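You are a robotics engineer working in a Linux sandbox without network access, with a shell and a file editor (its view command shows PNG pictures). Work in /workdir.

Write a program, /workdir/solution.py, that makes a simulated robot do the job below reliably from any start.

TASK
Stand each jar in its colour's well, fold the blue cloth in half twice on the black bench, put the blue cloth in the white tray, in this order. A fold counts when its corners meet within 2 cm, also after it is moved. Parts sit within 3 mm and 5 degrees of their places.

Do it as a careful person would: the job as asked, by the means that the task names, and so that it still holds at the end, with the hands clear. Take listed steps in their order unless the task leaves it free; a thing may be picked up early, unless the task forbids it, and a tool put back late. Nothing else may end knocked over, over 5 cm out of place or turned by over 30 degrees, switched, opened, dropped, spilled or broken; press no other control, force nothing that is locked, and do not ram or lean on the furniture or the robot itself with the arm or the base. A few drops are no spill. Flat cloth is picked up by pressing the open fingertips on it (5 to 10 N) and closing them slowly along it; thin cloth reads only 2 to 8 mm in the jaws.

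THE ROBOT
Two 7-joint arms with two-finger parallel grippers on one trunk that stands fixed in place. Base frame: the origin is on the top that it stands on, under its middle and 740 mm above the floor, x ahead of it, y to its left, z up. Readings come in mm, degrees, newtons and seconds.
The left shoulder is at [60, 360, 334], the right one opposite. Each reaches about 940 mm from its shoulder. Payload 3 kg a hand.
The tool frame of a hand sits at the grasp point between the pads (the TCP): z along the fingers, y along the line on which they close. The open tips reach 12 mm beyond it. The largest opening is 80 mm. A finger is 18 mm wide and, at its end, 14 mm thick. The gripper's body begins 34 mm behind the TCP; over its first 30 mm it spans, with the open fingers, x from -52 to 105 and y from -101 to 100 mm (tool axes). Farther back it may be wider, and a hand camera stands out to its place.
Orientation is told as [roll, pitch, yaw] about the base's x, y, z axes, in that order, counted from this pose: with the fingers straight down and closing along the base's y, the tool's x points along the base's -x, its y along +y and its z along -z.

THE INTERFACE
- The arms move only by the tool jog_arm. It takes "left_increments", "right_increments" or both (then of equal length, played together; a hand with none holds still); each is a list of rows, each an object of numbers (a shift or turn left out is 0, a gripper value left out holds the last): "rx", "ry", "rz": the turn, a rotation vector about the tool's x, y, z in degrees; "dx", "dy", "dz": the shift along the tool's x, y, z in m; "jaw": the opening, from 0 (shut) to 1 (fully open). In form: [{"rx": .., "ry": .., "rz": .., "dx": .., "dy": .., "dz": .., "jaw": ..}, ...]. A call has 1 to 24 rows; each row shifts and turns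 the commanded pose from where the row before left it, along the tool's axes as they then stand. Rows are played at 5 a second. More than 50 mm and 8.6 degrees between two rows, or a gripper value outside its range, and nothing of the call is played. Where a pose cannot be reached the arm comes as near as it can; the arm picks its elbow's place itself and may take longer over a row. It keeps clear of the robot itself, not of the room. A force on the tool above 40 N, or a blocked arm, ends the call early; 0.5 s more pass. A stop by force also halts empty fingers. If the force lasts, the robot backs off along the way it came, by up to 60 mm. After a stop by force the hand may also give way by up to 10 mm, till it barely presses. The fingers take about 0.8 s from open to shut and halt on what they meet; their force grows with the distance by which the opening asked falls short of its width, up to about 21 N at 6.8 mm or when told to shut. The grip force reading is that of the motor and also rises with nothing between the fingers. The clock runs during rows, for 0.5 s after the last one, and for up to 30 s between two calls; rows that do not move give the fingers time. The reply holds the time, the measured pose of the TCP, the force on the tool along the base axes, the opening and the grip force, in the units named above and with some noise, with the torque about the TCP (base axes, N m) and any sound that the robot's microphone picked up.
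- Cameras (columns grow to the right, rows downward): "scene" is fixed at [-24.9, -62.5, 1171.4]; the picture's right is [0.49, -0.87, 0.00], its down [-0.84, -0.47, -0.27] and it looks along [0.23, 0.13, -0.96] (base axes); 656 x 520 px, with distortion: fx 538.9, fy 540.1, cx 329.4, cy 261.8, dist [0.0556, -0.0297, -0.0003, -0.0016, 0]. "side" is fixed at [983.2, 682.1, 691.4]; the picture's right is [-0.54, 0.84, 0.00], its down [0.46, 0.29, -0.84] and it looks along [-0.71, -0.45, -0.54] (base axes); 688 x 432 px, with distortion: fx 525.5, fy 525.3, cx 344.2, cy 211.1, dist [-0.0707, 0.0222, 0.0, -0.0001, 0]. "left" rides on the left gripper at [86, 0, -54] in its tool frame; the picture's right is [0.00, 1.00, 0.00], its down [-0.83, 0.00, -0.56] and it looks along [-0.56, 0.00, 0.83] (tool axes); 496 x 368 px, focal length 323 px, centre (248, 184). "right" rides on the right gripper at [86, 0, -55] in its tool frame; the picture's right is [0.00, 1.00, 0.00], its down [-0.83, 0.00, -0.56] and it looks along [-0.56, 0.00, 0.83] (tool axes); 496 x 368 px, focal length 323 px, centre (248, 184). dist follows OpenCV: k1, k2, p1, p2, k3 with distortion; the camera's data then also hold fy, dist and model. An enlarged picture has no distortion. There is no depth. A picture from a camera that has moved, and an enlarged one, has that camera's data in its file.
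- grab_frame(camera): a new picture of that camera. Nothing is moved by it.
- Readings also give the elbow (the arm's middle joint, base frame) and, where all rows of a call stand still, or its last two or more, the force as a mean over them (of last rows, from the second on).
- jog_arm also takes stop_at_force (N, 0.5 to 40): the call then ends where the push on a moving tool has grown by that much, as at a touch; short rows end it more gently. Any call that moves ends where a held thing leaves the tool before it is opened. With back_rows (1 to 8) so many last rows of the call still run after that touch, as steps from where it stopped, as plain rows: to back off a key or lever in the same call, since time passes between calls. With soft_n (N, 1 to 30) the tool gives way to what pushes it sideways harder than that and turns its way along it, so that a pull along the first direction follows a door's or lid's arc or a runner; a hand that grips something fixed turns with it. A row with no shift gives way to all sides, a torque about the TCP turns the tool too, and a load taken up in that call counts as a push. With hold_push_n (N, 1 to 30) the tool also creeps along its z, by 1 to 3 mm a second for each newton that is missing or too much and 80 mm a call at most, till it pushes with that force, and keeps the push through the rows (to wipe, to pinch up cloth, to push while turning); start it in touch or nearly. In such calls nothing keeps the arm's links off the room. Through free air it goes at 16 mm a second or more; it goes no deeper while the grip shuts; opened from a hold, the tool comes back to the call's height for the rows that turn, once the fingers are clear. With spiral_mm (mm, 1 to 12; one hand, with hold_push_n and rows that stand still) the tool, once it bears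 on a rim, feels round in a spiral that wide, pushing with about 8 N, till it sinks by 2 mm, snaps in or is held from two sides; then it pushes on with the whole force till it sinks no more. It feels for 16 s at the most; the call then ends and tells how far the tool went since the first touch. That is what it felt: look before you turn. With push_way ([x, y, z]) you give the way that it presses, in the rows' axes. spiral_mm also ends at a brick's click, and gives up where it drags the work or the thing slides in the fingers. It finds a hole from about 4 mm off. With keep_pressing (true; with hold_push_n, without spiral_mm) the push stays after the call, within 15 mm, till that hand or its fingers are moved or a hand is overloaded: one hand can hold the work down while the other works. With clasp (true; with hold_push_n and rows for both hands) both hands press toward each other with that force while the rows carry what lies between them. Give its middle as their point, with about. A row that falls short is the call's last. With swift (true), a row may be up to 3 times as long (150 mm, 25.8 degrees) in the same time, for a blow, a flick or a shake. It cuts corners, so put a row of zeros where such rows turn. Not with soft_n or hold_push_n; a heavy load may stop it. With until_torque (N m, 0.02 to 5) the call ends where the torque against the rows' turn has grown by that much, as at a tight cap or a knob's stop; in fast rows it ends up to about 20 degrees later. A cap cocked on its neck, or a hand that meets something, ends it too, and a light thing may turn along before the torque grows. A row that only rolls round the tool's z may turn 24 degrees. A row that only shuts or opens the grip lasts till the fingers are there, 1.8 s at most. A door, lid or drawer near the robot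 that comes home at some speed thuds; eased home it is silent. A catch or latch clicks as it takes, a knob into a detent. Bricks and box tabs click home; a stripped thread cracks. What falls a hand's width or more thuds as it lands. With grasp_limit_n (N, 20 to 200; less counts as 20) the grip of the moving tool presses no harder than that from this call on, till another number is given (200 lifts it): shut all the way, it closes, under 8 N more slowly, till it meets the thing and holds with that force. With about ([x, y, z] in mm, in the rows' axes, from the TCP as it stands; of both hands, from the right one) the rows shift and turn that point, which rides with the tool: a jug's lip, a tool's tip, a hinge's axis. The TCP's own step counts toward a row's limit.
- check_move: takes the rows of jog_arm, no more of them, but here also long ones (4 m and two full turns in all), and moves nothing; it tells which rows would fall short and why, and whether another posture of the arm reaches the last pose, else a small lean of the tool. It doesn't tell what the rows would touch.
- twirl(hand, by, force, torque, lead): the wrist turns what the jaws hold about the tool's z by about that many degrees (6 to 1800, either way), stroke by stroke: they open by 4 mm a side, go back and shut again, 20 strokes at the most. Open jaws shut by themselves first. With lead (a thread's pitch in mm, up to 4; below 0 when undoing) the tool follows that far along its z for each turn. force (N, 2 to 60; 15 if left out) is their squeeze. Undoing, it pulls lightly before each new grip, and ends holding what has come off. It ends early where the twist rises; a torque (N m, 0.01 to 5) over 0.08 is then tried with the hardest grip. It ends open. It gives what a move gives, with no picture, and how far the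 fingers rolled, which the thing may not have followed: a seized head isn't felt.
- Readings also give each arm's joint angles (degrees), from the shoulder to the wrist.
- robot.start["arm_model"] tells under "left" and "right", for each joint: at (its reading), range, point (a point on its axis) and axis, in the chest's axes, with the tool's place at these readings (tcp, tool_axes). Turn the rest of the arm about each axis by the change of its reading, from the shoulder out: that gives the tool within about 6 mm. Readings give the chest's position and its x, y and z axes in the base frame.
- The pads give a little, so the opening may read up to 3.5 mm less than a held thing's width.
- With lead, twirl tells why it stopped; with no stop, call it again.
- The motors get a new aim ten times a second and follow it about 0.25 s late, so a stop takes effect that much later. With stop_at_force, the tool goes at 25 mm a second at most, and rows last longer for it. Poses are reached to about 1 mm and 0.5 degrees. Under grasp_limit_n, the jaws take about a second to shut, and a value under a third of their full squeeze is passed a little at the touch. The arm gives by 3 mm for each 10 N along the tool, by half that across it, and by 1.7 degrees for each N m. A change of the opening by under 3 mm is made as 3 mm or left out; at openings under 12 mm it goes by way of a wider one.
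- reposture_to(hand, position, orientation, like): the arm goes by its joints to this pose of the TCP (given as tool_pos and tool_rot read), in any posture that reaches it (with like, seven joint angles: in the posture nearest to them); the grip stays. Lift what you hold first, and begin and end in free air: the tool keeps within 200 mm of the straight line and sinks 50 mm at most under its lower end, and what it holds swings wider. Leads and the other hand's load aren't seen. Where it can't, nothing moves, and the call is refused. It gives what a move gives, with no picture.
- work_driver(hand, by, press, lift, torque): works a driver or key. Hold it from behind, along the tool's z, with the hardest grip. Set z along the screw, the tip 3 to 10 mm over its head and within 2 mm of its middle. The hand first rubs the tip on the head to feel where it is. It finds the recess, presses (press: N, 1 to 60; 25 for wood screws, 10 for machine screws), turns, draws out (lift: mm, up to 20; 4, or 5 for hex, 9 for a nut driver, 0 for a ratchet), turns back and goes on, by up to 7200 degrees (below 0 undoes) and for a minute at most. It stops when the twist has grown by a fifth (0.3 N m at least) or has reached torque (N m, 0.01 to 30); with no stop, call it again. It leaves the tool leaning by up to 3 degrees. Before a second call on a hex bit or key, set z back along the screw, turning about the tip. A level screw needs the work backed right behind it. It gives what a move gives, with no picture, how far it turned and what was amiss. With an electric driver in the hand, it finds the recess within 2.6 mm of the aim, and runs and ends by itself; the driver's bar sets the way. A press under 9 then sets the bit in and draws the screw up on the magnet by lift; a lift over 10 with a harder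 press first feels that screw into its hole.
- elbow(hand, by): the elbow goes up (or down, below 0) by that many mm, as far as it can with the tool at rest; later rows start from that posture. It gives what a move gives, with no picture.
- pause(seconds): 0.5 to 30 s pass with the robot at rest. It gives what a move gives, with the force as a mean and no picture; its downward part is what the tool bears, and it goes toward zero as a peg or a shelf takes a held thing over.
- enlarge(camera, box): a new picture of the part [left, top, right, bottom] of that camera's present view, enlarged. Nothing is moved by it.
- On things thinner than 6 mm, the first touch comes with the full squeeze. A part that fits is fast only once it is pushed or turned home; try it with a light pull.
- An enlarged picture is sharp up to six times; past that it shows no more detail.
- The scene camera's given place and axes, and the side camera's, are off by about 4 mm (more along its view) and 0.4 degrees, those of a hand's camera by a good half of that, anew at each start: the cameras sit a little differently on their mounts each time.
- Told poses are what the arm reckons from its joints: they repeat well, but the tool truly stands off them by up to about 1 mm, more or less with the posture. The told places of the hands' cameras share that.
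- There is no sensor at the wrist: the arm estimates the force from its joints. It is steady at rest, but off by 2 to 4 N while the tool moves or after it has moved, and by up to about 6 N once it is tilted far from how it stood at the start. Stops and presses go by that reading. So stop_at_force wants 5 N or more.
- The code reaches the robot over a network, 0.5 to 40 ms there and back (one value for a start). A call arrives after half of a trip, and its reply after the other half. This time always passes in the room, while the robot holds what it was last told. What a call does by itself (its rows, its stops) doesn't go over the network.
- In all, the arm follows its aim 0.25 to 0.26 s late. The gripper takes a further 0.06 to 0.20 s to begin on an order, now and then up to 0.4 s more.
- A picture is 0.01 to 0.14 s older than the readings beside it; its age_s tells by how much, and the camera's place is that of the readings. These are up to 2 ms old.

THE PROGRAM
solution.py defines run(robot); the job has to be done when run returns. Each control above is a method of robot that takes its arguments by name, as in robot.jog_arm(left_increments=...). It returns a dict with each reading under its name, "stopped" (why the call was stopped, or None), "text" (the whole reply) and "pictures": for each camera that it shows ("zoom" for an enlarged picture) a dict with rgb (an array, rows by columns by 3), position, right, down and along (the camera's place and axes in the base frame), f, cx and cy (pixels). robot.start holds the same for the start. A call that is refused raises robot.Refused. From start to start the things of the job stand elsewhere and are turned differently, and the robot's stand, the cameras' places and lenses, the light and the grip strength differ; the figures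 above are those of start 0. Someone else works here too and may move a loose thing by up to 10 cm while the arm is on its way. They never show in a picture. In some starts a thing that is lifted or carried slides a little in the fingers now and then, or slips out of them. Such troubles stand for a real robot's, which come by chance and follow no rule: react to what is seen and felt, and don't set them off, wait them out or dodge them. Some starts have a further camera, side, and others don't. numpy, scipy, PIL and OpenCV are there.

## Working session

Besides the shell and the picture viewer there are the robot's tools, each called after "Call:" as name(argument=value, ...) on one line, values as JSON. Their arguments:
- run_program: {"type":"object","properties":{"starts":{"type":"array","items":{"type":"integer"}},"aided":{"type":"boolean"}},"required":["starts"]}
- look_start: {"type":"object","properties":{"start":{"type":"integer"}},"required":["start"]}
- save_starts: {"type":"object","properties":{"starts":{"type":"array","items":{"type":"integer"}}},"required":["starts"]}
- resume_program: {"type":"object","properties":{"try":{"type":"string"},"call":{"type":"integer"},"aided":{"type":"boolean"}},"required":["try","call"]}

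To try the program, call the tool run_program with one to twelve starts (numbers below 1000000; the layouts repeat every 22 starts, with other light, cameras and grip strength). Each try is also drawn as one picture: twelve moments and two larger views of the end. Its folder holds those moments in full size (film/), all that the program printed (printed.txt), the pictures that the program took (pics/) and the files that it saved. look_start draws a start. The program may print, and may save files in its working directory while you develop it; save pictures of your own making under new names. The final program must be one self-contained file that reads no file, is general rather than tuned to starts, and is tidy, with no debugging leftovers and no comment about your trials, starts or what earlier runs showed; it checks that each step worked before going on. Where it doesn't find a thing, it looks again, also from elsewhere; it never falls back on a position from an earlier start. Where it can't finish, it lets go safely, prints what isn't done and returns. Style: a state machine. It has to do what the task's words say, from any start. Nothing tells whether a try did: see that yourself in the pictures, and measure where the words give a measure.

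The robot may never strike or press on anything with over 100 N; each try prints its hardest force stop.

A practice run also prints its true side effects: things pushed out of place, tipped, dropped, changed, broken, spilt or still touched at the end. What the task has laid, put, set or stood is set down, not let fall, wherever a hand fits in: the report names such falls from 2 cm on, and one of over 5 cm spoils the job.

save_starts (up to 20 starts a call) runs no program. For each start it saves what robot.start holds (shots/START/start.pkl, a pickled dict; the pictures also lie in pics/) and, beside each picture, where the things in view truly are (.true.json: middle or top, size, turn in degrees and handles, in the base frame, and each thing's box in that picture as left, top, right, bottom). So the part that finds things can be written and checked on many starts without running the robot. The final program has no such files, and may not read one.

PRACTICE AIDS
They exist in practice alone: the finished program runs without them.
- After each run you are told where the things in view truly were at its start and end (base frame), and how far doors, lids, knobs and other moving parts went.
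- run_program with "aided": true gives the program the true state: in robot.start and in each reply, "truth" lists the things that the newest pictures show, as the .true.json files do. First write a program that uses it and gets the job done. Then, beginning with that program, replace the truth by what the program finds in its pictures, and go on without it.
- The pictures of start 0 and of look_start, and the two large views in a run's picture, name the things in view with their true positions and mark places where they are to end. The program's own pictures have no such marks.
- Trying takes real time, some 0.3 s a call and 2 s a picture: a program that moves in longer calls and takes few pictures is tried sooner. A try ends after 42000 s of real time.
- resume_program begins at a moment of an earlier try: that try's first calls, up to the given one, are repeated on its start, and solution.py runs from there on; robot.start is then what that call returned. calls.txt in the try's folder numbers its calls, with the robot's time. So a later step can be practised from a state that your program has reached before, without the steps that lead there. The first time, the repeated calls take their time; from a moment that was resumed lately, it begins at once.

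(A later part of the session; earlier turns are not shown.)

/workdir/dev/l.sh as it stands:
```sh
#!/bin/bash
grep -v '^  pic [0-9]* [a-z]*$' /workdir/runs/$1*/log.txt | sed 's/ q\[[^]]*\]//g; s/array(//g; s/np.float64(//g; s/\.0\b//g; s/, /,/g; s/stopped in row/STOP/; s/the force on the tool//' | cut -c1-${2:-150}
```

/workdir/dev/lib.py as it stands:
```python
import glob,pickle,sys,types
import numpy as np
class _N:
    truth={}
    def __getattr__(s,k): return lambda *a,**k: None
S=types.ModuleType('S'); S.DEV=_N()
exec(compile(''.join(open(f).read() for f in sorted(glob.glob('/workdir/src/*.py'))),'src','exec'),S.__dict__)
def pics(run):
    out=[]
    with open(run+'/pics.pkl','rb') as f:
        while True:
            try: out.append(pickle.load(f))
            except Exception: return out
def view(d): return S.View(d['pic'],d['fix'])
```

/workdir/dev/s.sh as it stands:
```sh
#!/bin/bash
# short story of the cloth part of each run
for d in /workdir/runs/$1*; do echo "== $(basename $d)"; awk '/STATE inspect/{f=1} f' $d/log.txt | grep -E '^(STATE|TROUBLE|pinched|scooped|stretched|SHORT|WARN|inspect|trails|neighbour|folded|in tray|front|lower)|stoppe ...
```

Call:
run_program(starts=[0,1,3,4,5,6,7,8,9,10,11,12], aided=true)

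```text
start 0: the program ran to its end; ended at 323 s after 226 calls; force stops 0; side effects: none; picture: runs/032_start0/film.png
truly, at the start (base frame, mm): rough paste jar middle [458.0, -19.0, 22.0], turned 77.0 degrees; coarse paste jar middle [306.0, 77.0, 22.0], turned -15.0 degrees; medium paste jar middle [220.0, -320.0, 22.0], turned -169.0 degrees; fine paste jar middle [330.0, -69.0, 22.0], turned 76.0 degrees; blue cloth middle [294.0, 280.0, 19.0], its own corners [[286.0, 163.0, 1.0], [239.0, 288.0, 1.0], [284.0, 389.0, 1.0], [322.0, 305.0, 61.0]], 26% lying open; black bench top [150.0, 200.0, 0.0], turned 90.0 degrees; tray top [339.0, 538.0, 4.0], turned 101.0 degrees; white tray middle [339.0, 538.0, 15.0], turned 101.0 degrees; paste holder middle [200.0, -120.0, 12.0], turned 90.0 degrees
truly, at the end (base frame, mm): rough paste jar middle [197.0, -210.0, 28.0], turned 62.0 degrees; coarse paste jar middle [197.0, -150.0, 28.0], turned -30.0 degrees; medium paste jar middle [196.0, -90.0, 28.0], turned 169.0 degrees; fine paste jar middle [196.0, -30.0, 28.0], turned 61.0 degrees; blue cloth middle [363.0, 108.0, 2.0], its own corners [[206.0, 185.0, 1.0], [521.0, 185.0, 2.0], [518.0, 184.0, 4.0], [214.0, 182.0, 8.0]], 52% lying open; black bench top [150.0, 200.0, 0.0], turned 90.0 degrees; tray top [339.0, 538.0, 4.0], turned 101.0 degrees
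Not done: the cloth is not folded twice and in the tray.

start 1: the program ran to its end; ended at 392 s after 278 calls; force stops 0; side effects: none; picture: runs/032_start1/film.png
truly, at the start (base frame, mm): rough paste jar middle [262.0, -353.0, 22.0], turned -28.0 degrees; coarse paste jar middle [475.0, -121.0, 22.0], turned -122.0 degrees; medium paste jar middle [258.0, 77.0, 22.0], turned -80.0 degrees; fine paste jar middle [428.0, -6.0, 22.0], turned 133.0 degrees; blue cloth middle [354.0, 193.0, 21.0], its own corners [[333.0, 72.0, 1.0], [316.0, 200.0, 1.0], [420.0, 287.0, 1.0], [416.0, 233.0, 49.0]], 22% lying open; black bench top [150.0, 200.0, 0.0], turned 90.0 degrees; tray top [295.0, 574.0, 4.0], turned 59.0 degrees
truly, at the end (base frame, mm): rough paste jar middle [196.0, -209.0, 28.0], turned -28.0 degrees; coarse paste jar middle [196.0, -150.0, 28.0], turned -137.0 degrees; medium paste jar middle [196.0, -90.0, 28.0], turned -45.0 degrees; fine paste jar middle [196.0, -30.0, 28.0], turned 118.0 degrees; blue cloth middle [294.0, 578.0, 19.0], its own corners [[288.0, 674.0, 8.0], [272.0, 667.0, 10.0], [272.0, 665.0, 12.0], [308.0, 660.0, 5.0]], 22% lying open; black bench top [150.0, 200.0, 0.0], turned 90.0 degrees; tray top [295.0, 574.0, 4.0], turned 59.0 degrees; white tray middle [295.0, 574.0, 15.0], turned 59.0 degrees

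start 3: the program ran to its end; ended at 331 s after 228 calls; force stops 0; side effects: pk cloth is still touched; picture: runs/032_start3/film.png
truly, at the start (base frame, mm): rough paste jar middle [371.0, -95.0, 22.0], turned -80.0 degrees; coarse paste jar middle [446.0, -146.0, 22.0], turned 13.0 degrees; medium paste jar middle [338.0, -217.0, 22.0], turned 34.0 degrees; fine paste jar middle [271.0, 12.0, 22.0], turned -176.0 degrees; blue cloth middle [297.0, 198.0, 22.0], its own corners [[275.0, 81.0, 1.0], [271.0, 218.0, 1.0], [353.0, 297.0, 1.0], [248.0, 239.0, 26.0]], 19% lying open; black bench top [150.0, 200.0, 0.0], turned 90.0 degrees; tray top [331.0, 557.0, 4.0], turned 84.0 degrees; white tray middle [331.0, 557.0, 15.0], turned 84.0 degrees
truly, at the end (base frame, mm): rough paste jar middle [196.0, -210.0, 28.0], turned -87.0 degrees; coarse paste jar middle [196.0, -150.0, 28.0], turned -1.0 degrees; medium paste jar middle [196.0, -90.0, 28.0], turned 19.0 degrees; fine paste jar middle [196.0, -30.0, 28.0], turned -161.0 degrees; blue cloth middle [453.0, 127.0, 213.0], its own corners [[405.0, 157.0, 156.0], [386.0, 164.0, 252.0], [413.0, 121.0, 214.0], [469.0, 78.0, 20.0]], 14% lying open; black bench top [150.0, 200.0, 0.0], turned 90.0 degrees; tray top [331.0, 557.0, 4.0], turned 84.0 degrees; paste holder middle [200.0, -120.0, 12.0], turned 90.0 degrees
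Not done: the cloth is not folded twice and in the tray.

start 4: the program ran to its end; ended at 280 s after 236 calls; force stops 0; side effects: none; picture: runs/032_start4/film.png
truly, at the start (base frame, mm): rough paste jar middle [246.0, 75.0, 23.0], turned -139.0 degrees; coarse paste jar middle [296.0, -350.0, 22.0], turned -60.0 degrees; medium paste jar middle [317.0, 22.0, 22.0], turned -111.0 degrees; fine paste jar middle [426.0, -206.0, 22.0], turned 172.0 degrees; blue cloth middle [266.0, 177.0, 20.0], its own corners [[261.0, 82.0, 1.0], [228.0, 200.0, 1.0], [238.0, 293.0, 1.0], [267.0, 243.0, 26.0]], 24% lying open; black bench top [150.0, 150.0, 0.0], turned 90.0 degrees; tray top [305.0, 498.0, 4.0], turned 55.0 degrees
truly, at the end (base frame, mm): rough paste jar middle [449.0, -19.0, 17.0], turned 177.0 degrees; coarse paste jar middle [196.0, -200.0, 28.0], turned -67.0 degrees; medium paste jar middle [196.0, -140.0, 28.0], turned -130.0 degrees; fine paste jar middle [196.0, -80.0, 28.0], turned 157.0 degrees; blue cloth middle [266.0, 176.0, 19.0], its own corners [[255.0, 80.0, 1.0], [228.0, 200.0, 1.0], [238.0, 293.0, 1.0], [266.0, 238.0, 27.0]], 24% lying open; black bench top [150.0, 150.0, 0.0], turned 90.0 degrees; tray top [305.0, 498.0, 4.0], turned 55.0 degrees
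Not done: the jars are not all in their wells, and the cloth is not folded.

start 5: the program ran to its end; ended at 328 s after 223 calls; force stops 0; side effects: pk cloth is still touched; picture: runs/032_start5/film.png
truly, at the start (base frame, mm): rough paste jar middle [280.0, -317.0, 22.0], turned 120.0 degrees; coarse paste jar middle [466.0, -224.0, 22.0], turned -179.0 degrees; medium paste jar middle [378.0, -10.0, 22.0], turned 118.0 degrees; fine paste jar middle [382.0, -102.0, 22.0], turned 131.0 degrees; blue cloth middle [263.0, 199.0, 22.0], its own corners [[306.0, 86.0, 1.0], [248.0, 208.0, 1.0], [272.0, 300.0, 1.0], [255.0, 261.0, 27.0]], 22% lying open; black bench top [150.0, 200.0, 0.0], turned 90.0 degrees; tray top [291.0, 564.0, 4.0], turned 98.0 degrees
truly, at the end (base frame, mm): rough paste jar middle [195.0, -210.0, 28.0], turned 105.0 degrees; coarse paste jar middle [195.0, -150.0, 28.0], turned 166.0 degrees; medium paste jar middle [196.0, -90.0, 28.0], turned 103.0 degrees; fine paste jar middle [196.0, -30.0, 28.0], turned 116.0 degrees; blue cloth middle [399.0, 65.0, 9.0], its own corners [[411.0, 284.0, 31.0], [329.0, 105.0, 1.0], [359.0, -147.0, 1.0], [454.0, 23.0, 3.0]], 41% lying open; black bench top [150.0, 200.0, 0.0], turned 90.0 degrees; tray top [291.0, 564.0, 4.0], turned 98.0 degrees; white tray middle [291.0, 564.0, 15.0], turned 98.0 degrees; paste holder middle [200.0, -120.0, 12.0], turned 90.0 degrees
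Not done: the cloth is not folded twice and in the tray.

start 6: the program ran to its end; ended at 326 s after 214 calls; force stops 0; side effects: pk cloth is still touched; picture: runs/032_start6/film.png
truly, at the start (base frame, mm): rough paste jar middle [280.0, -146.0, 22.0], turned 24.0 degrees; coarse paste jar middle [315.0, -81.0, 22.0], turned 101.0 degrees; medium paste jar middle [444.0, -36.0, 22.0], turned 101.0 degrees; fine paste jar middle [218.0, 76.0, 22.0], turned 147.0 degrees; blue cloth middle [285.0, 243.0, 23.0], its own corners [[232.0, 141.0, 1.0], [253.0, 272.0, 1.0], [371.0, 316.0, 1.0], [245.0, 281.0, 27.0]], 19% lying open; black bench top [150.0, 200.0, 0.0], turned 90.0 degrees; tray top [261.0, 575.0, 4.0], turned 99.0 degrees; white tray middle [261.0, 575.0, 15.0], turned 99.0 degrees; paste holder middle [200.0, -120.0, 12.0], turned 90.0 degrees
truly, at the end (base frame, mm): rough paste jar middle [196.0, -210.0, 28.0], turned 84.0 degrees; coarse paste jar middle [196.0, -150.0, 28.0], turned 85.0 degrees; medium paste jar middle [196.0, -90.0, 28.0], turned 86.0 degrees; fine paste jar middle [196.0, -30.0, 28.0], turned 133.0 degrees; blue cloth middle [334.0, -10.0, 9.0], its own corners [[298.0, 183.0, 38.0], [353.0, -94.0, 12.0], [317.0, -120.0, 1.0], [501.0, 24.0, 1.0]], 50% lying open; black bench top [150.0, 200.0, 0.0], turned 90.0 degrees; tray top [261.0, 575.0, 4.0], turned 99.0 degrees; paste holder middle [200.0, -120.0, 12.0], turned 90.0 degrees; white tray middle [261.0, 575.0, 15.0], turned 99.0 degrees
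Not done: the cloth is not folded twice and in the tray.

start 7: the program ran to its end; ended at 346 s after 225 calls; force stops 0; side effects: pk cloth is still touched; picture: runs/032_start7/film.png
truly, at the start (base frame, mm): rough paste jar middle [478.0, -82.0, 22.0], turned -85.0 degrees; coarse paste jar middle [193.0, 66.0, 22.0], turned -1.0 degrees; medium paste jar middle [340.0, -3.0, 22.0], turned 67.0 degrees; fine paste jar middle [331.0, -122.0, 22.0], turned -124.0 degrees; blue cloth middle [292.0, 240.0, 23.0], its own corners [[323.0, 128.0, 1.0], [262.0, 255.0, 1.0], [314.0, 360.0, 1.0], [240.0, 255.0, 44.0]], 19% lying open; black bench top [150.0, 200.0, 0.0], turned 90.0 degrees; tray top [327.0, 513.0, 4.0], turned 88.0 degrees; white tray middle [327.0, 513.0, 15.0], turned 88.0 degrees; paste holder middle [200.0, -120.0, 12.0], turned 90.0 degrees
truly, at the end (base frame, mm): rough paste jar middle [196.0, -210.0, 28.0], turned -100.0 degrees; coarse paste jar middle [196.0, -150.0, 28.0], turned -18.0 degrees; medium paste jar middle [196.0, -90.0, 28.0], turned 52.0 degrees; fine paste jar middle [196.0, -30.0, 28.0], turned -139.0 degrees; blue cloth middle [318.0, 5.0, 11.0], its own corners [[270.0, 217.0, 1.0], [454.0, 8.0, 1.0], [280.0, -179.0, 22.0], [388.0, 41.0, 22.0]], 41% lying open; black bench top [150.0, 200.0, 0.0], turned 90.0 degrees; tray top [327.0, 513.0, 4.0], turned 88.0 degrees; paste holder middle [200.0, -120.0, 12.0], turned 90.0 degrees; white tray middle [327.0, 513.0, 15.0], turned 88.0 degrees
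Not done: the cloth is not folded twice and in the tray.

start 8: the program ran to its end; ended at 325 s after 237 calls; force stops 0; side effects: none; picture: runs/032_start8/film.png
truly, at the start (base frame, mm): rough paste jar middle [289.0, -25.0, 22.0], turned -88.0 degrees; coarse paste jar middle [357.0, -228.0, 22.0], turned -55.0 degrees; medium paste jar middle [305.0, 78.0, 22.0], turned 106.0 degrees; fine paste jar middle [457.0, -10.0, 22.0], turned -155.0 degrees; blue cloth middle [302.0, 241.0, 25.0], its own corners [[289.0, 120.0, 1.0], [281.0, 258.0, 1.0], [365.0, 338.0, 1.0], [259.0, 304.0, 32.0]], 20% lying open; black bench top [150.0, 200.0, 0.0], turned 90.0 degrees; tray top [162.0, 574.0, 4.0], turned 71.0 degrees
truly, at the end (base frame, mm): rough paste jar middle [196.0, -209.0, 28.0], turned -59.0 degrees; coarse paste jar middle [196.0, -150.0, 28.0], turned -67.0 degrees; medium paste jar middle [266.0, -128.0, 17.0], turned -175.0 degrees; fine paste jar middle [196.0, -29.0, 28.0], turned -171.0 degrees; blue cloth middle [302.0, 241.0, 25.0], its own corners [[289.0, 120.0, 1.0], [281.0, 258.0, 1.0], [365.0, 338.0, 1.0], [259.0, 304.0, 32.0]], 20% lying open; black bench top [150.0, 200.0, 0.0], turned 90.0 degrees; tray top [162.0, 574.0, 4.0], turned 71.0 degrees; paste holder middle [200.0, -120.0, 12.0], turned 90.0 degrees
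Not done: the jars are not all in their wells, and the cloth is not folded.

start 9: the program ran to its end; ended at 325 s after 227 calls; force stops 1, the hardest at 40 N; side effects: none; picture: runs/032_start9/film.png
truly, at the start (base frame, mm): rough paste jar middle [392.0, -279.0, 22.0], turned -111.0 degrees; coarse paste jar middle [370.0, -60.0, 22.0], turned -22.0 degrees; medium paste jar middle [212.0, 140.0, 22.0], turned -49.0 degrees; fine paste jar middle [316.0, -295.0, 22.0], turned -88.0 degrees; blue cloth middle [299.0, 249.0, 21.0], its own corners [[330.0, 136.0, 1.0], [271.0, 260.0, 1.0], [300.0, 352.0, 1.0], [256.0, 278.0, 39.0]], 19% lying open; black bench top [150.0, 200.0, 0.0], turned 90.0 degrees; tray top [237.0, 580.0, 4.0], turned 106.0 degrees
truly, at the end (base frame, mm): rough paste jar middle [195.0, -210.0, 28.0], turned -126.0 degrees; coarse paste jar middle [196.0, -150.0, 28.0], turned -37.0 degrees; medium paste jar middle [196.0, -90.0, 28.0], turned -64.0 degrees; fine paste jar middle [196.0, -30.0, 28.0], turned -103.0 degrees; blue cloth middle [356.0, -15.0, 6.0], its own corners [[530.0, 114.0, 1.0], [423.0, -183.0, 10.0], [305.0, -153.0, 1.0], [220.0, 96.0, 1.0]], 69% lying open; black bench top [150.0, 200.0, 0.0], turned 90.0 degrees; tray top [237.0, 580.0, 4.0], turned 106.0 degrees; paste holder middle [200.0, -120.0, 12.0], turned 90.0 degrees
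Not done: the cloth is not folded twice and in the tray.

start 10: the program ran to its end; ended at 353 s after 241 calls; force stops 1, the hardest at 40 N; side effects: pk cloth is still touched; picture: runs/032_start10/film.png
truly, at the start (base frame, mm): rough paste jar middle [310.0, -136.0, 22.0], turned -120.0 degrees; coarse paste jar middle [390.0, 62.0, 22.0], turned -57.0 degrees; medium paste jar middle [210.0, 71.0, 22.0], turned -87.0 degrees; fine paste jar middle [436.0, -76.0, 22.0], turned 79.0 degrees; blue cloth middle [355.0, 174.0, 28.0], its own corners [[400.0, 98.0, 1.0], [326.0, 185.0, 1.0], [380.0, 291.0, 1.0], [288.0, 220.0, 18.0]], 20% lying open; black bench top [150.0, 200.0, 0.0], turned 90.0 degrees; tray top [300.0, 508.0, 4.0], turned 86.0 degrees; white tray middle [300.0, 508.0, 15.0], turned 86.0 degrees; paste holder middle [200.0, -120.0, 12.0], turned 90.0 degrees
truly, at the end (base frame, mm): rough paste jar middle [196.0, -210.0, 28.0], turned -137.0 degrees; coarse paste jar middle [196.0, -150.0, 28.0], turned -27.0 degrees; medium paste jar middle [197.0, -90.0, 28.0], turned -101.0 degrees; fine paste jar middle [196.0, -30.0, 28.0], turned 64.0 degrees; blue cloth middle [313.0, 8.0, 18.0], its own corners [[395.0, 124.0, 1.0], [307.0, -168.0, 17.0], [397.0, -95.0, 1.0], [301.0, 151.0, 41.0]], 36% lying open; black bench top [150.0, 200.0, 0.0], turned 90.0 degrees; tray top [300.0, 508.0, 4.0], turned 86.0 degrees; paste holder middle [200.0, -120.0, 12.0], turned 90.0 degrees; white tray middle [300.0, 508.0, 15.0], turned 86.0 degrees
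Not done: the cloth is not folded twice and in the tray.

start 11: the program ran to its end; ended at 335 s after 210 calls; force stops 0; side effects: pk cloth is still touched; picture: runs/032_start11/film.png
truly, at the start (base frame, mm): rough paste jar middle [390.0, 68.0, 22.0], turned -108.0 degrees; coarse paste jar middle [369.0, -300.0, 22.0], turned 98.0 degrees; medium paste jar middle [257.0, 49.0, 22.0], turned 177.0 degrees; fine paste jar middle [452.0, -168.0, 22.0], turned -110.0 degrees; blue cloth middle [338.0, 238.0, 21.0], its own corners [[312.0, 133.0, 4.0], [310.0, 264.0, 1.0], [394.0, 348.0, 1.0], [308.0, 280.0, 45.0]], 20% lying open; tray top [290.0, 522.0, 4.0], turned 58.0 degrees; white tray middle [290.0, 522.0, 15.0], turned 58.0 degrees
truly, at the end (base frame, mm): rough paste jar middle [197.0, -210.0, 28.0], turned -123.0 degrees; coarse paste jar middle [196.0, -150.0, 28.0], turned 82.0 degrees; medium paste jar middle [196.0, -90.0, 28.0], turned 162.0 degrees; fine paste jar middle [197.0, -30.0, 28.0], turned -125.0 degrees; blue cloth middle [423.0, -171.0, 13.0], its own corners [[401.0, -69.0, 22.0], [549.0, -80.0, 16.0], [300.0, -201.0, 1.0], [356.0, -196.0, 2.0]], 35% lying open; black bench top [150.0, 200.0, 0.0], turned 90.0 degrees; tray top [290.0, 522.0, 4.0], turned 58.0 degrees; paste holder middle [200.0, -120.0, 12.0], turned 90.0 degrees
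Not done: the cloth is not folded twice and in the tray.

start 12: the program ran to its end; ended at 344 s after 247 calls; force stops 0; side effects: pk cloth is still touched; picture: runs/032_start12/film.png
truly, at the start (base frame, mm): rough paste jar middle [319.0, -172.0, 22.0], turned 83.0 degrees; coarse paste jar middle [223.0, -295.0, 22.0], turned 121.0 degrees; medium paste jar middle [404.0, -115.0, 22.0], turned 28.0 degrees; fine paste jar middle [378.0, -299.0, 22.0], turned -171.0 degrees; blue cloth middle [339.0, 203.0, 27.0], its own corners [[337.0, 80.0, 1.0], [324.0, 217.0, 1.0], [396.0, 297.0, 1.0], [315.0, 281.0, 40.0]], 18% lying open; black bench top [150.0, 200.0, 0.0], turned 90.0 degrees; tray top [280.0, 550.0, 4.0], turned 103.0 degrees
truly, at the end (base frame, mm): rough paste jar middle [196.0, -210.0, 28.0], turned 68.0 degrees; coarse paste jar middle [197.0, -151.0, 28.0], turned 100.0 degrees; medium paste jar middle [197.0, -90.0, 28.0], turned 12.0 degrees; fine paste jar middle [196.0, -30.0, 28.0], turned 174.0 degrees; blue cloth middle [371.0, 32.0, 20.0], its own corners [[455.0, 12.0, 44.0], [282.0, -146.0, 1.0], [406.0, 68.0, 32.0], [424.0, 217.0, 1.0]], 33% lying open; black bench top [150.0, 200.0, 0.0], turned 90.0 degrees; tray top [280.0, 550.0, 4.0], turned 103.0 degrees; paste holder middle [200.0, -120.0, 12.0], turned 90.0 degrees; white tray middle [280.0, 550.0, 15.0], turned 103.0 degrees
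Not done: the cloth is not folded twice and in the tray.
```

```bash
cd /workdir; for s in 0 1 3 5 6 7 9 10 11 12; do dev/s.sh 032_start$s 170 | awk -v s=$s '/^==/{on=($2=="032_start" s)} on' | sed 's/pinched \(left\|right\) \[[^]]*\] [-0-9]*/p/g' | tr '\n' ' ' | sed 's/>/ >/g; s/  */ /g'; echo; done
```

```text
== 032_start0 >inspect inspect 216.5 False False False 27 >pick_up WARN posture left -6 p 7.0 5.7 >draw_out >take_tail trails 313.1 p 8.1 2.1 >lay_in stretched 223.6 307.8 WARN posture left 43 >take_neighbour inspect 328.5 False False False 48 neighbour [461.4 99.2] 183.6 >part_corners WARN posture left -27 p 0.0 0.0 p 3.1 3.1 WARN posture left -124 pinched left [343. 215. >lay_in stretched 221.8 244.4 >take_neighbour inspect 324.8 True True True 69 >inspect inspect 319.7 True True True 73 >take_front_edge front {'left': 192.2), 'right': -96.5)} {'left': -74.1), 'right': -51.7)} scooped [1.5, 2.0] >fold lower {'left': array([510.3, 173.3]), 'right': array([ 499.6, -143.6])} lower {'left': array([509.8, 171.6]), 'right': array([ 507.9, -147.8])} >check_fold folded? [ 5.6 12.4] 0.9 >turn_strip SHORT 2 ['clock: 313.4', 'left hand out of reach, approached as far as the arm can: row 2 (row 2: the arm would meet the other arm; short by 25.0 mm and 0.0 d >recover >inspect inspect 161.4 True True True 53 >pick_up 
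== 032_start1 >inspect inspect 279.0 True False False 22 >pick_up p 4.2 4.2 >draw_out >take_tail trails 310.8 p 0.0 0.0 p 0.0 0.0 p 4.6 2.5 >lay_in stretched 233.3 267.4 >take_neighbour inspect 183.0 False True False 52 neighbour [476.2 59.7] 205.5 >part_corners p 1.9 1.9 WARN posture left -9 p 2.5 2.5 >lay_in stretched 256.4 283.0 >take_neighbour inspect 315.6 True True True 67 >inspect inspect 316.6 True True True 67 >take_front_edge front {'left': 178.7), 'right': -106.3)} {'left': -75.5), 'right': -47.2)} scooped [1.9, 1.9] >fold lower {'left': array([493.8, 198.7]), 'right': array([ 510.1, -113.7])} lower {'left': array([494., 199.]), 'right': array([ 510.2, -114.3])} >check_fold folded? [ 5.8 14.1] 0.9 >turn_strip folded? [ 6.1 12.8] 0.9 >take_front_edge front {'left': 167.1), 'right': 38.4)} {'left': -8.5), 'right': -6.1)} scooped [2.5, 2.5] >fold lower {'left': array([492.1, 193. ]), 'right': array([497.8, 30.5])} lower {'left': array([491.5, 194.2]), 'right': array([496.1, 29.8])} >check_fold folded? [ 8.7 10.6] 0.9 >look_for_tray >look_again >take_front_edge front {'left': 143.8)} {'left': -35.7)} scooped [4.2] >lay_in_tray >check_tray folded? [-2.9 4.4] 0.8 in tray -38.7 False 
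== 032_start3 >inspect inspect 261.2 True False False 20 >pick_up p 13.3 12.5 >draw_out >take_tail trails 300.1 t127.3 STOP 2 (right hand): the held thing left the tool p 0.0 0.0 p 8.2 2.2 >lay_in stretched 212.4 233.1 >take_neighbour inspect 198.0 False False False 59 neighbour [502.2 -12.3] 258.9 p 4.6 2.2 >lay_in stretched 238.3 267.3 >take_neighbour inspect 310.1 False False False 45 neighbour [457.4 -7.7] 234.2 p 4.5 2.4 >lay_in stretched 218.5 288.6 >take_neighbour inspect 352.9 False False False 22 neighbour [314.8 191.3] 23.4 >draw_out >take_tail trails 304.3 p 4.6 4.2 >lay_in stretched 234.8 250.2 >take_neighbour inspect 307.5 True False False 49 neighbour [422.2 149.8] 124.2 >part_corners p 12.2 11.8 TROUBLE the cloth's edge is not where it was seen >recover >draw_out >take_tail trails 310.4 p 5.8 2.9 >lay_in t328.5 STOP 3 (right hand): the held thing left the tool stretched 223.0 247.1 TROUBLE the cloth has slipped out >recover >draw_out 
== 032_start5 >inspect inspect 220.1 False False False 23 >pick_up p 5.1 4.8 >draw_out >take_tail trails 320.2 p 4.9 2.3 >lay_in stretched 237.1 309.5 WARN posture left 45 >take_neighbour inspect 328.3 True True False 47 neighbour [459.5 98.9] 181.0 >part_corners p 2.1 2.1 p 6.5 4.0 >lay_in stretched 193.0 257.3 >take_neighbour inspect 277.5 True True False 54 neighbour [419.7 130.2] 122.0 >part_corners p 4.2 1.9 WARN posture left -127 TROUBLE the cloth's edge is not where it was seen >recover WARN posture left -126 WARN posture left -126 WARN posture left -126 >draw_out >take_tail trails 260.9 p 4.2 1.7 >draw_out >take_tail trails 358.1 p 2.5 2.5 >lay_in stretched 281.3 344.2 WARN posture left 68 WARN posture left 66 SHORT 2 ['clock: 313.8', 'left hand out of reach, approached as far as the arm can: row 1 (row 1: >recover WARN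 posture left 66 WARN posture left 66 >draw_out WARN posture left 66 >take_tail 
== 032_start6 >inspect inspect 179.2 False False False 20 >pick_up WARN posture left -20 p 7.7 4.5 >draw_out >take_tail trails 288.0 p 4.5 2.4 >draw_out >take_tail trails 384.3 p 1.8 1.8 >lay_in stretched 295.0 330.6 WARN posture left -130 >take_neighbour inspect 316.4 True True False 65 neighbour [505.3 -63.8] 231.6 >part_corners WARN posture right 22 p 3.1 1.8 WARN posture right 37 p 2.4 2.1 >lay_in stretched 225.9 255.4 >take_neighbour inspect 262.8 True True True 63 >inspect inspect 258.8 True True True 63 >pick_up p 2.1 2.1 >draw_out >take_tail trails 330.3 p 4.2 2.4 >lay_in stretched 253.2 276.8 >take_neighbour 
== 032_start7 >inspect inspect 264.5 True False False 20 >pick_up p 10.4 4.1 >draw_out >take_tail trails 186.9 p 4.9 2.5 >draw_out >take_tail trails 392.3 p 3.6 2.0 >lay_in stretched 297.9 347.4 WARN posture left 31 WARN posture left -34 >take_neighbour inspect 480.8 True False False 45 neighbour [463.9 -30. ] 219.6 >part_corners WARN posture right 21 p 1.8 1.8 p 7.4 2.4 >lay_in stretched 193.9 261.8 >take_neighbour inspect 235.6 False False False 26 neighbour [417.5 34.2] 204.1 >part_corners p 4.6 2.6 p 2.2 2.2 >lay_in stretched 225.2 376.8 WARN posture right 82 WARN posture right 83 WARN posture right 83 >take_neighbour WARN posture right 83 inspect 387.3 False False False 30 neighbour [ 337.8 -197.2] 40.5 >draw_out WARN posture right 83 >take_tail trails 379.2 p 2.6 2.5 >lay_in stretched 274.8 318.7 >take_neighbour 
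== 032_start9 >inspect inspect 251.0 False False False 19 >pick_up t144.5 STOP 9 (left hand): passed its limit at 40 N p 4.6 4.6 >draw_out >take_tail trails 152.1 p 2.3 2.1 >draw_out >take_tail trails 291.3 t200.9 STOP 2 (left hand): the held thing left the tool p 0.0 0.0 p 3.9 3.9 >draw_out >take_tail trails 292.9 p 8.7 6.9 >draw_out >take_tail trails 308.3 p 7.1 2.5 >lay_in stretched 247.2 301.7 WARN posture left 48 >take_neighbour inspect 309.1 False False False 46 neighbour [455.3 22.8] 234.0 p 6.9 2.1 >lay_in stretched 216.3 243.2 >take_neighbour inspect 322.7 True False True 71 >inspect inspect 320.4 True False True 71 >pick_up 
== 032_start10 >inspect inspect 228.3 False False False 21 >pick_up p 14.6 5.2 >draw_out >take_tail trails 212.2 p 4.5 2.2 >draw_out >take_tail trails 344.5 p 4.1 2.7 >lay_in stretched 259.9 280.7 >take_neighbour inspect 306.4 False True False 80 neighbour [535.5 -49.3] 251.4 p 5.2 2.2 >lay_in stretched 231.8 242.6 >take_neighbour inspect 320.8 True False True 73 >inspect inspect 317.1 True False True 72 >pick_up p 6.2 4.6 >draw_out >take_tail trails 265.7 p 4.1 2.2 >draw_out >take_tail trails 320.0 p 5.5 2.4 >lay_in stretched 233.7 253.4 >take_neighbour 
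== 032_start11 >inspect inspect 234.4 True False False 20 >pick_up WARN posture left 16 p 5.1 4.8 >draw_out >take_tail trails 242.4 p 6.2 3.1 >draw_out >take_tail trails 372.2 p 4.8 2.1 >lay_in stretched 296.9 355.0 WARN posture left 25 WARN posture left -128 >take_neighbour inspect 435.0 False False False 46 neighbour [458.6 4.2] 242.4 p 0.0 0.0 p 7.8 2.5 >lay_in stretched 217.2 253.8 >take_neighbour inspect 318.0 True False True 62 >inspect inspect 317.0 True False True 63 >pick_up p 5.1 2.5 >draw_out >take_tail trails 299.1 p 2.0 2.0 >draw_out >take_tail trails 212.2 p 5.9 3.2 >draw_out 
== 032_start12 >inspect inspect 236.2 False False False 18 >pick_up p 2.2 2.2 >draw_out >take_tail trails 257.1 p 1.9 1.9 >draw_out >take_tail trails 409.6 p 0.0 0.0 p 0.7 0.4 p 0.0 0.0 pinched left [385.2 >lay_in stretched 333.4 400.0 WARN posture left 27 WARN posture right 51 >take_neighbour inspect 392.9 False False False 40 neighbour [419.7 -12.2] 223.5 >part_corners WARN posture right -158 p 7.8 1.9 WARN posture right -205 t265.0 STOP 10 (right hand): the arm was blocked (upper arm on >recover WARN posture right -205 WARN posture right -205 WARN posture right -205 WARN posture right -160 >draw_out >take_tail trails 367.4 p 2.2 2.2 >lay_in stretched 266.4 330.5 WARN posture left 43 WARN posture left 91 WARN posture left 90 WARN posture left 91 >take_neighbour WARN posture left 91 inspect 381.1 False False False 40 neighbour [408.1 44.9] 186.0 >part_corners p 2.6 2.6 TROUBLE the cloth's edge is not where it was seen >recover >draw_out 
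```

```bash
cd /workdir; python3 dev/w2.py 032 6 320 0,1,3,5,6,7,9,10,11,12 take_neighbour:0
```

```text
(no output)
```

View /workdir/view/m.png

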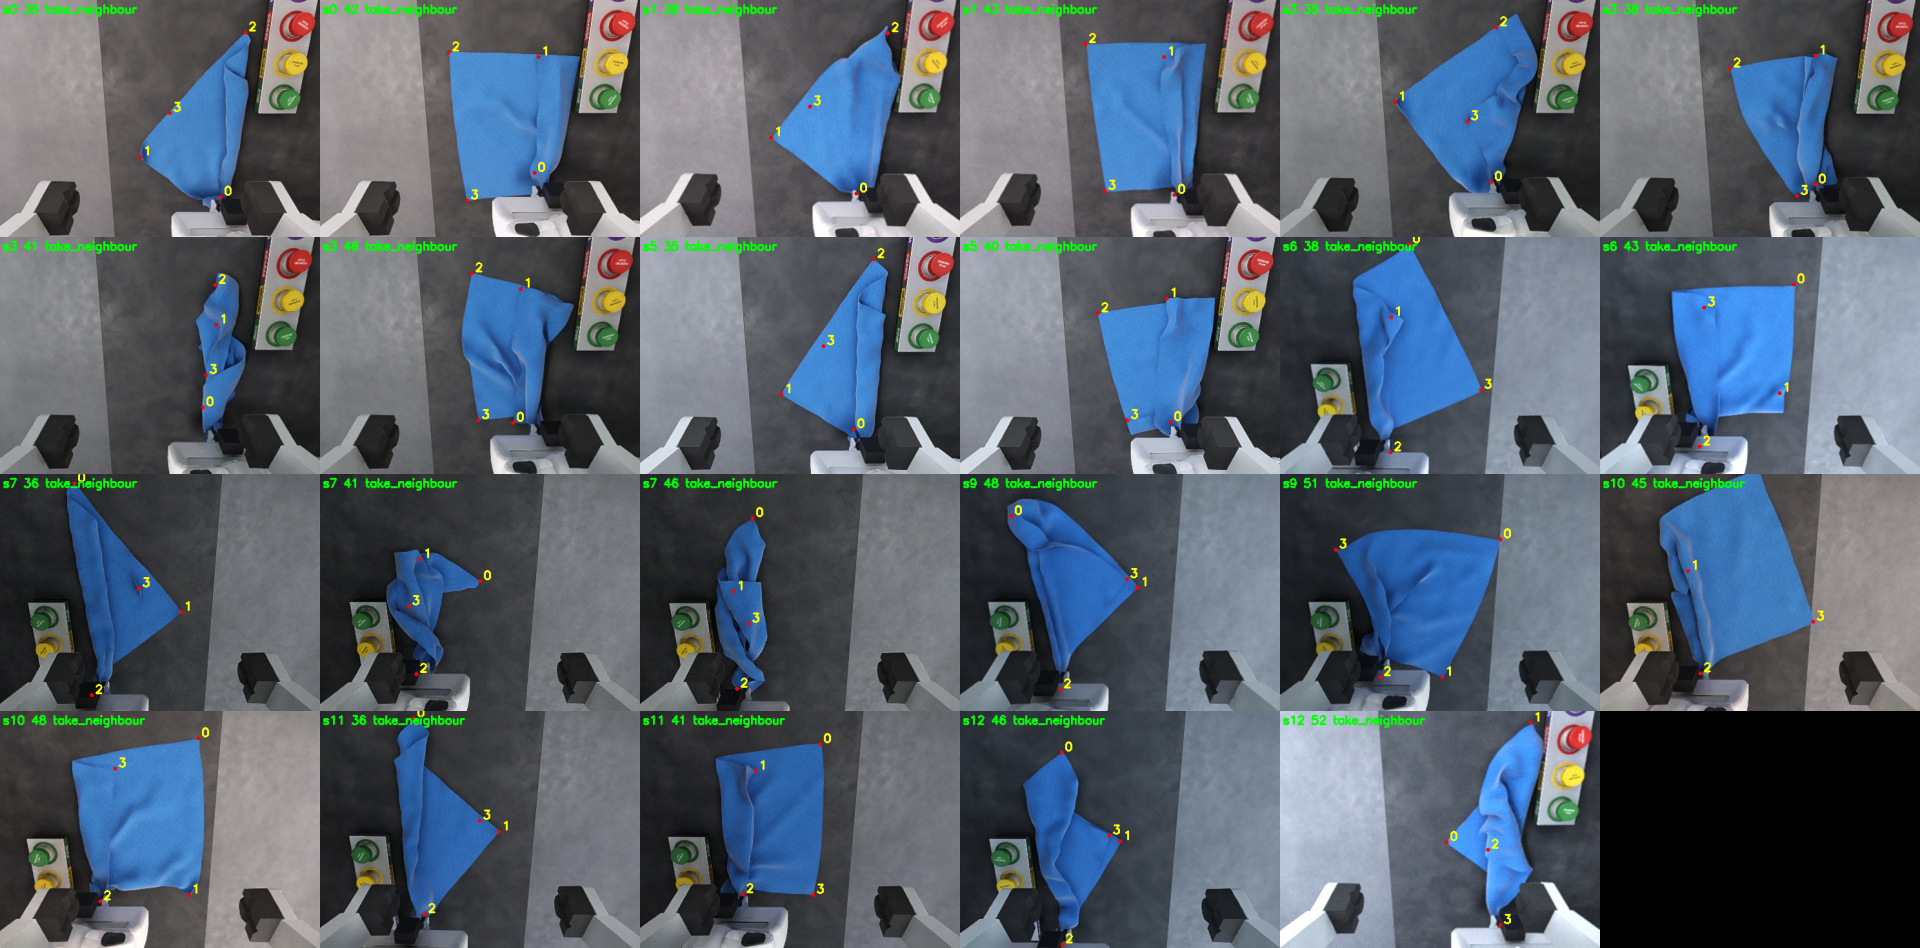

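```bash
cd /workdir; for s in 0 1; do awk '/STATE take_front_edge/{f=1} f' runs/032_start$s/log.txt | grep -E '^(STATE|aimed|lower|slid|SHORT|WARN|  pic [0-9]* [a-z]* \[)' | sed 's/array(//g; s/np.float64(//g; s/, /,/g; s/\(\.[0-9]\)[0-9]*/\1/g' | cut -c1-150; done; python3 dev/w2.py 032 5 380 1 fold:0:1:4:5:6,check_fold:0,turn_strip:0,check_tray:0
```

```text
STATE take_front_edge
slid [3.8,3.1]
STATE fold
  pic 44 side [[531,171,15],[560,-133,18],[569,-131,334],[569,167,328]] 334.0 0.1
  pic 45 side [[511,171,1],[496,-142,7],[302,-130,154],[303,167,149]] 154.0 0.7
  pic 46 left [[511,171,1],[496,-142,7],[407,-130,109],[407,169,103]] 109.0 0.5
lower {'left': [510.3,173.3]),'right': [ 499.6,-143.6])}
  pic 48 left [[510,169,1],[505,-145,7],[460,-145,68],[467,152,64]] 68.0 0.5
  pic 49 right [[510,169,1],[505,-145,7],[459,-145,68],[467,152,64]] 68.0 0.5
lower {'left': [509.8,171.6]),'right': [ 507.9,-147.8])}
aimed {'left': [509.8,157.3]),'right': [ 507.9,-133.5])} {'left': 20.0),'right': 20.0)}
  pic 50 left [[511,167,1],[511,-148,7],[502,-148,35],[500,149,31]] 35.0 0.5
STATE check_fold
  pic 51 left [[511,167,1],[512,-149,3],[511,-146,5],[507,159,8]] 14.0 0.5
STATE turn_strip
slid [4.9,2.5]
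SHORT 2 ['clock: 313.4','left hand out of reach,approached as far as the arm can: row 2 (row 2: the arm would meet the other arm; short by 25.0 mm and
STATE recover
STATE inspect
  pic 52 left [[206,185,1],[521,185,2],[518,184,4],[214,182,8]] 14.0 0.5
STATE pick_up
STATE take_front_edge
slid [4.3,5.5]
STATE fold
  pic 45 side [[588,189,17],[610,-120,13],[571,-133,327],[572,178,334]] 334.0 0.1
  pic 46 side [[497,200,1],[516,-111,5],[304,-133,147],[304,177,153]] 153.0 0.7
  pic 47 left [[494,199,1],[512,-112,5],[407,-133,101],[407,178,108]] 108.0 0.5
lower {'left': [493.8,198.7]),'right': [ 510.1,-113.7])}
  pic 49 left [[494,199,1],[512,-112,5],[466,-120,62],[453,190,68]] 68.0 0.5
lower {'left': [494.,199.]),'right': [ 510.2,-114.3])}
aimed {'left': [494. ,185.9]),'right': [ 510.2,-101.2])} {'left': 20.0),'right': 20.0)}
  pic 51 left [[495,199,1],[512,-112,5],[498,-120,28],[487,190,34]] 34.0 0.5
STATE check_fold
  pic 52 left [[495,199,1],[512,-113,3],[509,-119,3],[497,193,2]] 11.0 0.5
STATE turn_strip
slid [5.6,3.2]
  pic 53 left [[202,184,1],[514,182,3],[520,178,3],[208,185,3]] 11.0 0.5
STATE take_front_edge
slid [4.4,-0.2]
STATE fold
  pic 54 side [[621,175,14],[571,183,325],[570,180,330],[611,176,18]] 332.0 0.1
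  pic 55 side [[491,187,2],[304,183,145],[304,179,150],[484,192,1]] 151.0 0.3
  pic 56 left [[491,187,2],[407,185,99],[407,181,105],[484,192,1]] 107.0 0.3
lower {'left': [492.1,193. ]),'right': [497.8, 30.5])}
  pic 58 left [[491,187,2],[448,190,60],[450,186,65],[484,192,1]] 67.0 0.2
lower {'left': [491.5,194.2]),'right': [496.1, 29.8])}
aimed {'left': [491.5,177.4]),'right': [496.1, 46.7])} {'left': 20.7),'right': 23.2)}
  pic 60 left [[491,187,2],[478,190,29],[482,187,34],[484,192,1]] 38.0 0.2
STATE check_fold
  pic 61 left [[491,187,2],[484,191,6],[487,189,7],[484,192,1]] 25.0 0.2
STATE look_for_tray
STATE look_again
STATE take_front_edge
slid [1.9,-1.2]
STATE lay_in_tray
  pic 64 left [[286,675,227],[279,669,227],[280,667,232],[290,686,215]] 232.0 0.1
STATE check_tray
  pic 65 left [[288,674,8],[272,667,10],[272,665,12],[308,660,5]] 42.0 0.2
```

View /workdir/view/m.png

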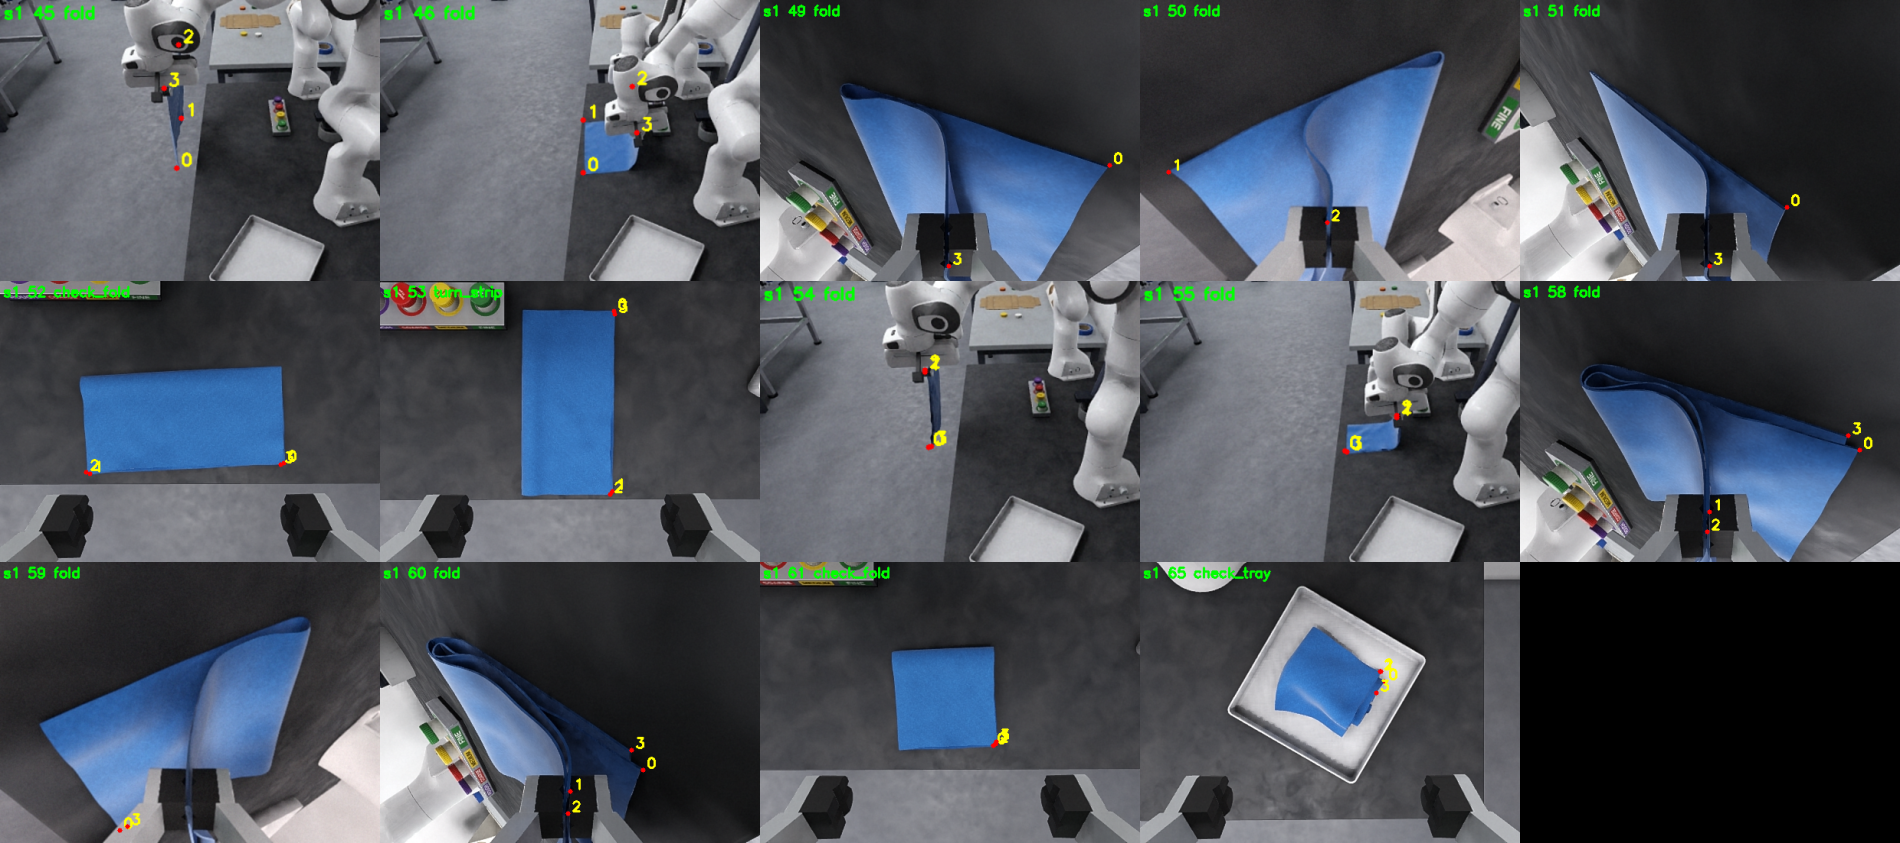

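```bash
cd /workdir; for s in 4 8; do echo == $s; grep -E '^(STATE|TROUBLE|lying|grasp|seat|survey|SHORT|WARN)|stopped in' runs/032_start$s/log.txt | sed 's/ q\[[^]]*\]//g; s/STATE />/; s/^  \(t[0-9.]*\).*stopped in row/\1 STOP/; s/np.float64(//g; s/array(//g; s/\(\.[0-9]\)[0-9]*/\1/g; s/^survey.*/./; s/the force on the tool changed.*/touch/; s/(the readings.*//; s/  */ /g; s/^seat.*//; s/>approach_jar/>app/; s/>choose_jar//; s/>calibrate//' | cut -c1-110 | tr '\n' ' ' | cut -c1-2600; echo; done; grep -c "slipped\|left the tool" runs/032*/log.txt | tr '\n' ' '
```

```text
== 4
>survey .  WARN posture right -128 [12.7, -37.5, 9.6, 156.2, 24.9, 98.0, 84.2] [221.9, -204.6, 311.1]  >app >grasp_jar grasp green [ 426.6 -205.2] [ 426.8 -203.5] False >carry_jar >seat_jar  >release_jar  >app >grasp_jar grasp red [ 296.3 -348.9] [ 297.1 -347.4] False >carry_jar >seat_jar  >release_jar  >app >grasp_jar grasp yellow [317.2 22.3] [317.3 23.8] False >carry_jar >seat_jar  t69.5 STOP 6 (left hand): touch  t72.7 STOP 5 (left hand): touch  >release_jar  >app >grasp_jar grasp purple [246.4 73.2] [246. 74.3] False >carry_jar t90.3 STOP 9 (left hand): the held thing left the tool; the commanded pose is now the measured one TROUBLE a move ended early: stopped in row 9 (left hand): the held thing left the tool; the commanded pose is  >recover >survey .   >app >grasp_jar >grasp_lying_jar lying [256.1 -30.9] -93.9 ([256. , -40.4]), -96.0) False left >app >grasp_jar >grasp_lying_jar lying [449.7 -37.2] -91.9 None True left >survey .   >app TROUBLE no hand reaches the purple jar >recover >survey .   >app >grasp_jar >grasp_lying_jar lying [450.2 -36.9] -93.9 None True left >survey .   >app >grasp_jar SHORT 3 ['clock: 171.3', 'left hand out of reach, approached as far as the arm can: row 3 (row 3: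 joint 1 at i TROUBLE a move ended early: fell short >recover >survey .   >app >grasp_jar SHORT 3 ['clock: 184.5', 'left hand out of reach, approached as far as the arm can: row 3 (row 3: joint 1 at i TROUBLE a move ended early: fell short >recover >survey .   >app >grasp_jar WARN arms 135 [4.9 0.9] SHORT 3 ['clock: 204.8', 'left hand out of reach, approached as far as the arm can: row 3 (row 3: the arm woul TROUBLE a move ended early: fell short >recover WARN arms 133 [4.9 0.9] >survey WARN arms 137 [5.2 0.9] .   >app >grasp_jar >grasp_lying_jar lying [449.6 -36.7] -90.0 None True left >survey .   >app >grasp_jar SHORT 3 ['clock: 241.1', 'left hand out of reach, approached as far as the arm can: row 3 (row 3: joint 1 at i TROUBLE a move ended early: fell short >recover >survey .   >app >grasp_jar SHORT 3 ['clock: 254.2', 'left hand out of reach, approached as far as the arm can: row 3 (row 3: joint 1 at i TROUBLE a move ended early: fell short >recover >survey .   >app >grasp_jar WARN arms 132 [4.9 0.9] SHORT 3 ['clock: 274.0', 'left hand out of reach, approached as far as the arm can: row 3 (row 3: the arm woul TROUBLE a move ended early: fell short >recover WARN arms 131 [4.9 0.9] >survey WARN arms 135 [5.2 0.9] .   

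== 8
>survey .   >app >grasp_jar grasp green [456.9 -10.6] [457.5 -8.5] False >carry_jar >seat_jar  >release_jar  >app >grasp_jar grasp red [ 355.9 -228.9] [ 356.8 -226. ] False >carry_jar >seat_jar  >release_jar  >app >grasp_jar grasp purple [288.8 -25.7] [291. -23.9] False >carry_jar >seat_jar  >release_jar  >app >grasp_jar grasp yellow [304.9 78.4] [305.4 80.1] False >carry_jar t82.0 STOP 12 (left hand): the held thing left the tool; the commanded pose is now the measured one TROUBLE a move ended early: stopped in row 12 (left hand): the held thing left the tool; the commanded pose is >recover >survey .   >app >grasp_jar >grasp_lying_jar lying [ 270.9 -141.3] -72.0 None True left >survey .   >app >grasp_jar >grasp_lying_jar lying [ 271.3 -141.6] -72.0 None True left >survey .   >app >grasp_jar >grasp_lying_jar lying [ 271.4 -142.5] -72.0 None True left >survey .   >app >grasp_jar >grasp_lying_jar lying [ 270.7 -141.9] -72.0 None True left >survey .   >app >grasp_jar >grasp_lying_jar lying [ 270.8 -142. ] -72.0 None True left >survey .   >app >grasp_jar >grasp_lying_jar lying [ 270.7 -141.5] -72.0 None True left >survey .   >app >grasp_jar >grasp_lying_jar lying [ 271.9 -142.7] -78.0 None True left >survey .   >app >grasp_jar >grasp_lying_jar lying [ 271.3 -141.7] -72.0 None True left >survey .   >app >grasp_jar >grasp_lying_jar lying [ 270. -142.6] -72.0 None True left >survey .   >app >grasp_jar >grasp_lying_jar lying [ 271.6 -141.7] -70.0 None True left >survey .   >app >grasp_jar 

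runs/032_start0/log.txt:0 runs/032_start1/log.txt:0 runs/032_start10/log.txt:0 runs/032_start11/log.txt:0 runs/032_start12/log.txt:0 runs/032_start3/log.txt:3 runs/032_start4/log.txt:2 runs/032_start5/log.txt:0 runs/032_start6/log.txt:0 runs/032_start7/log.txt:0 runs/032_start8/log.txt:2 runs/032_start9/log.txt:1 
```

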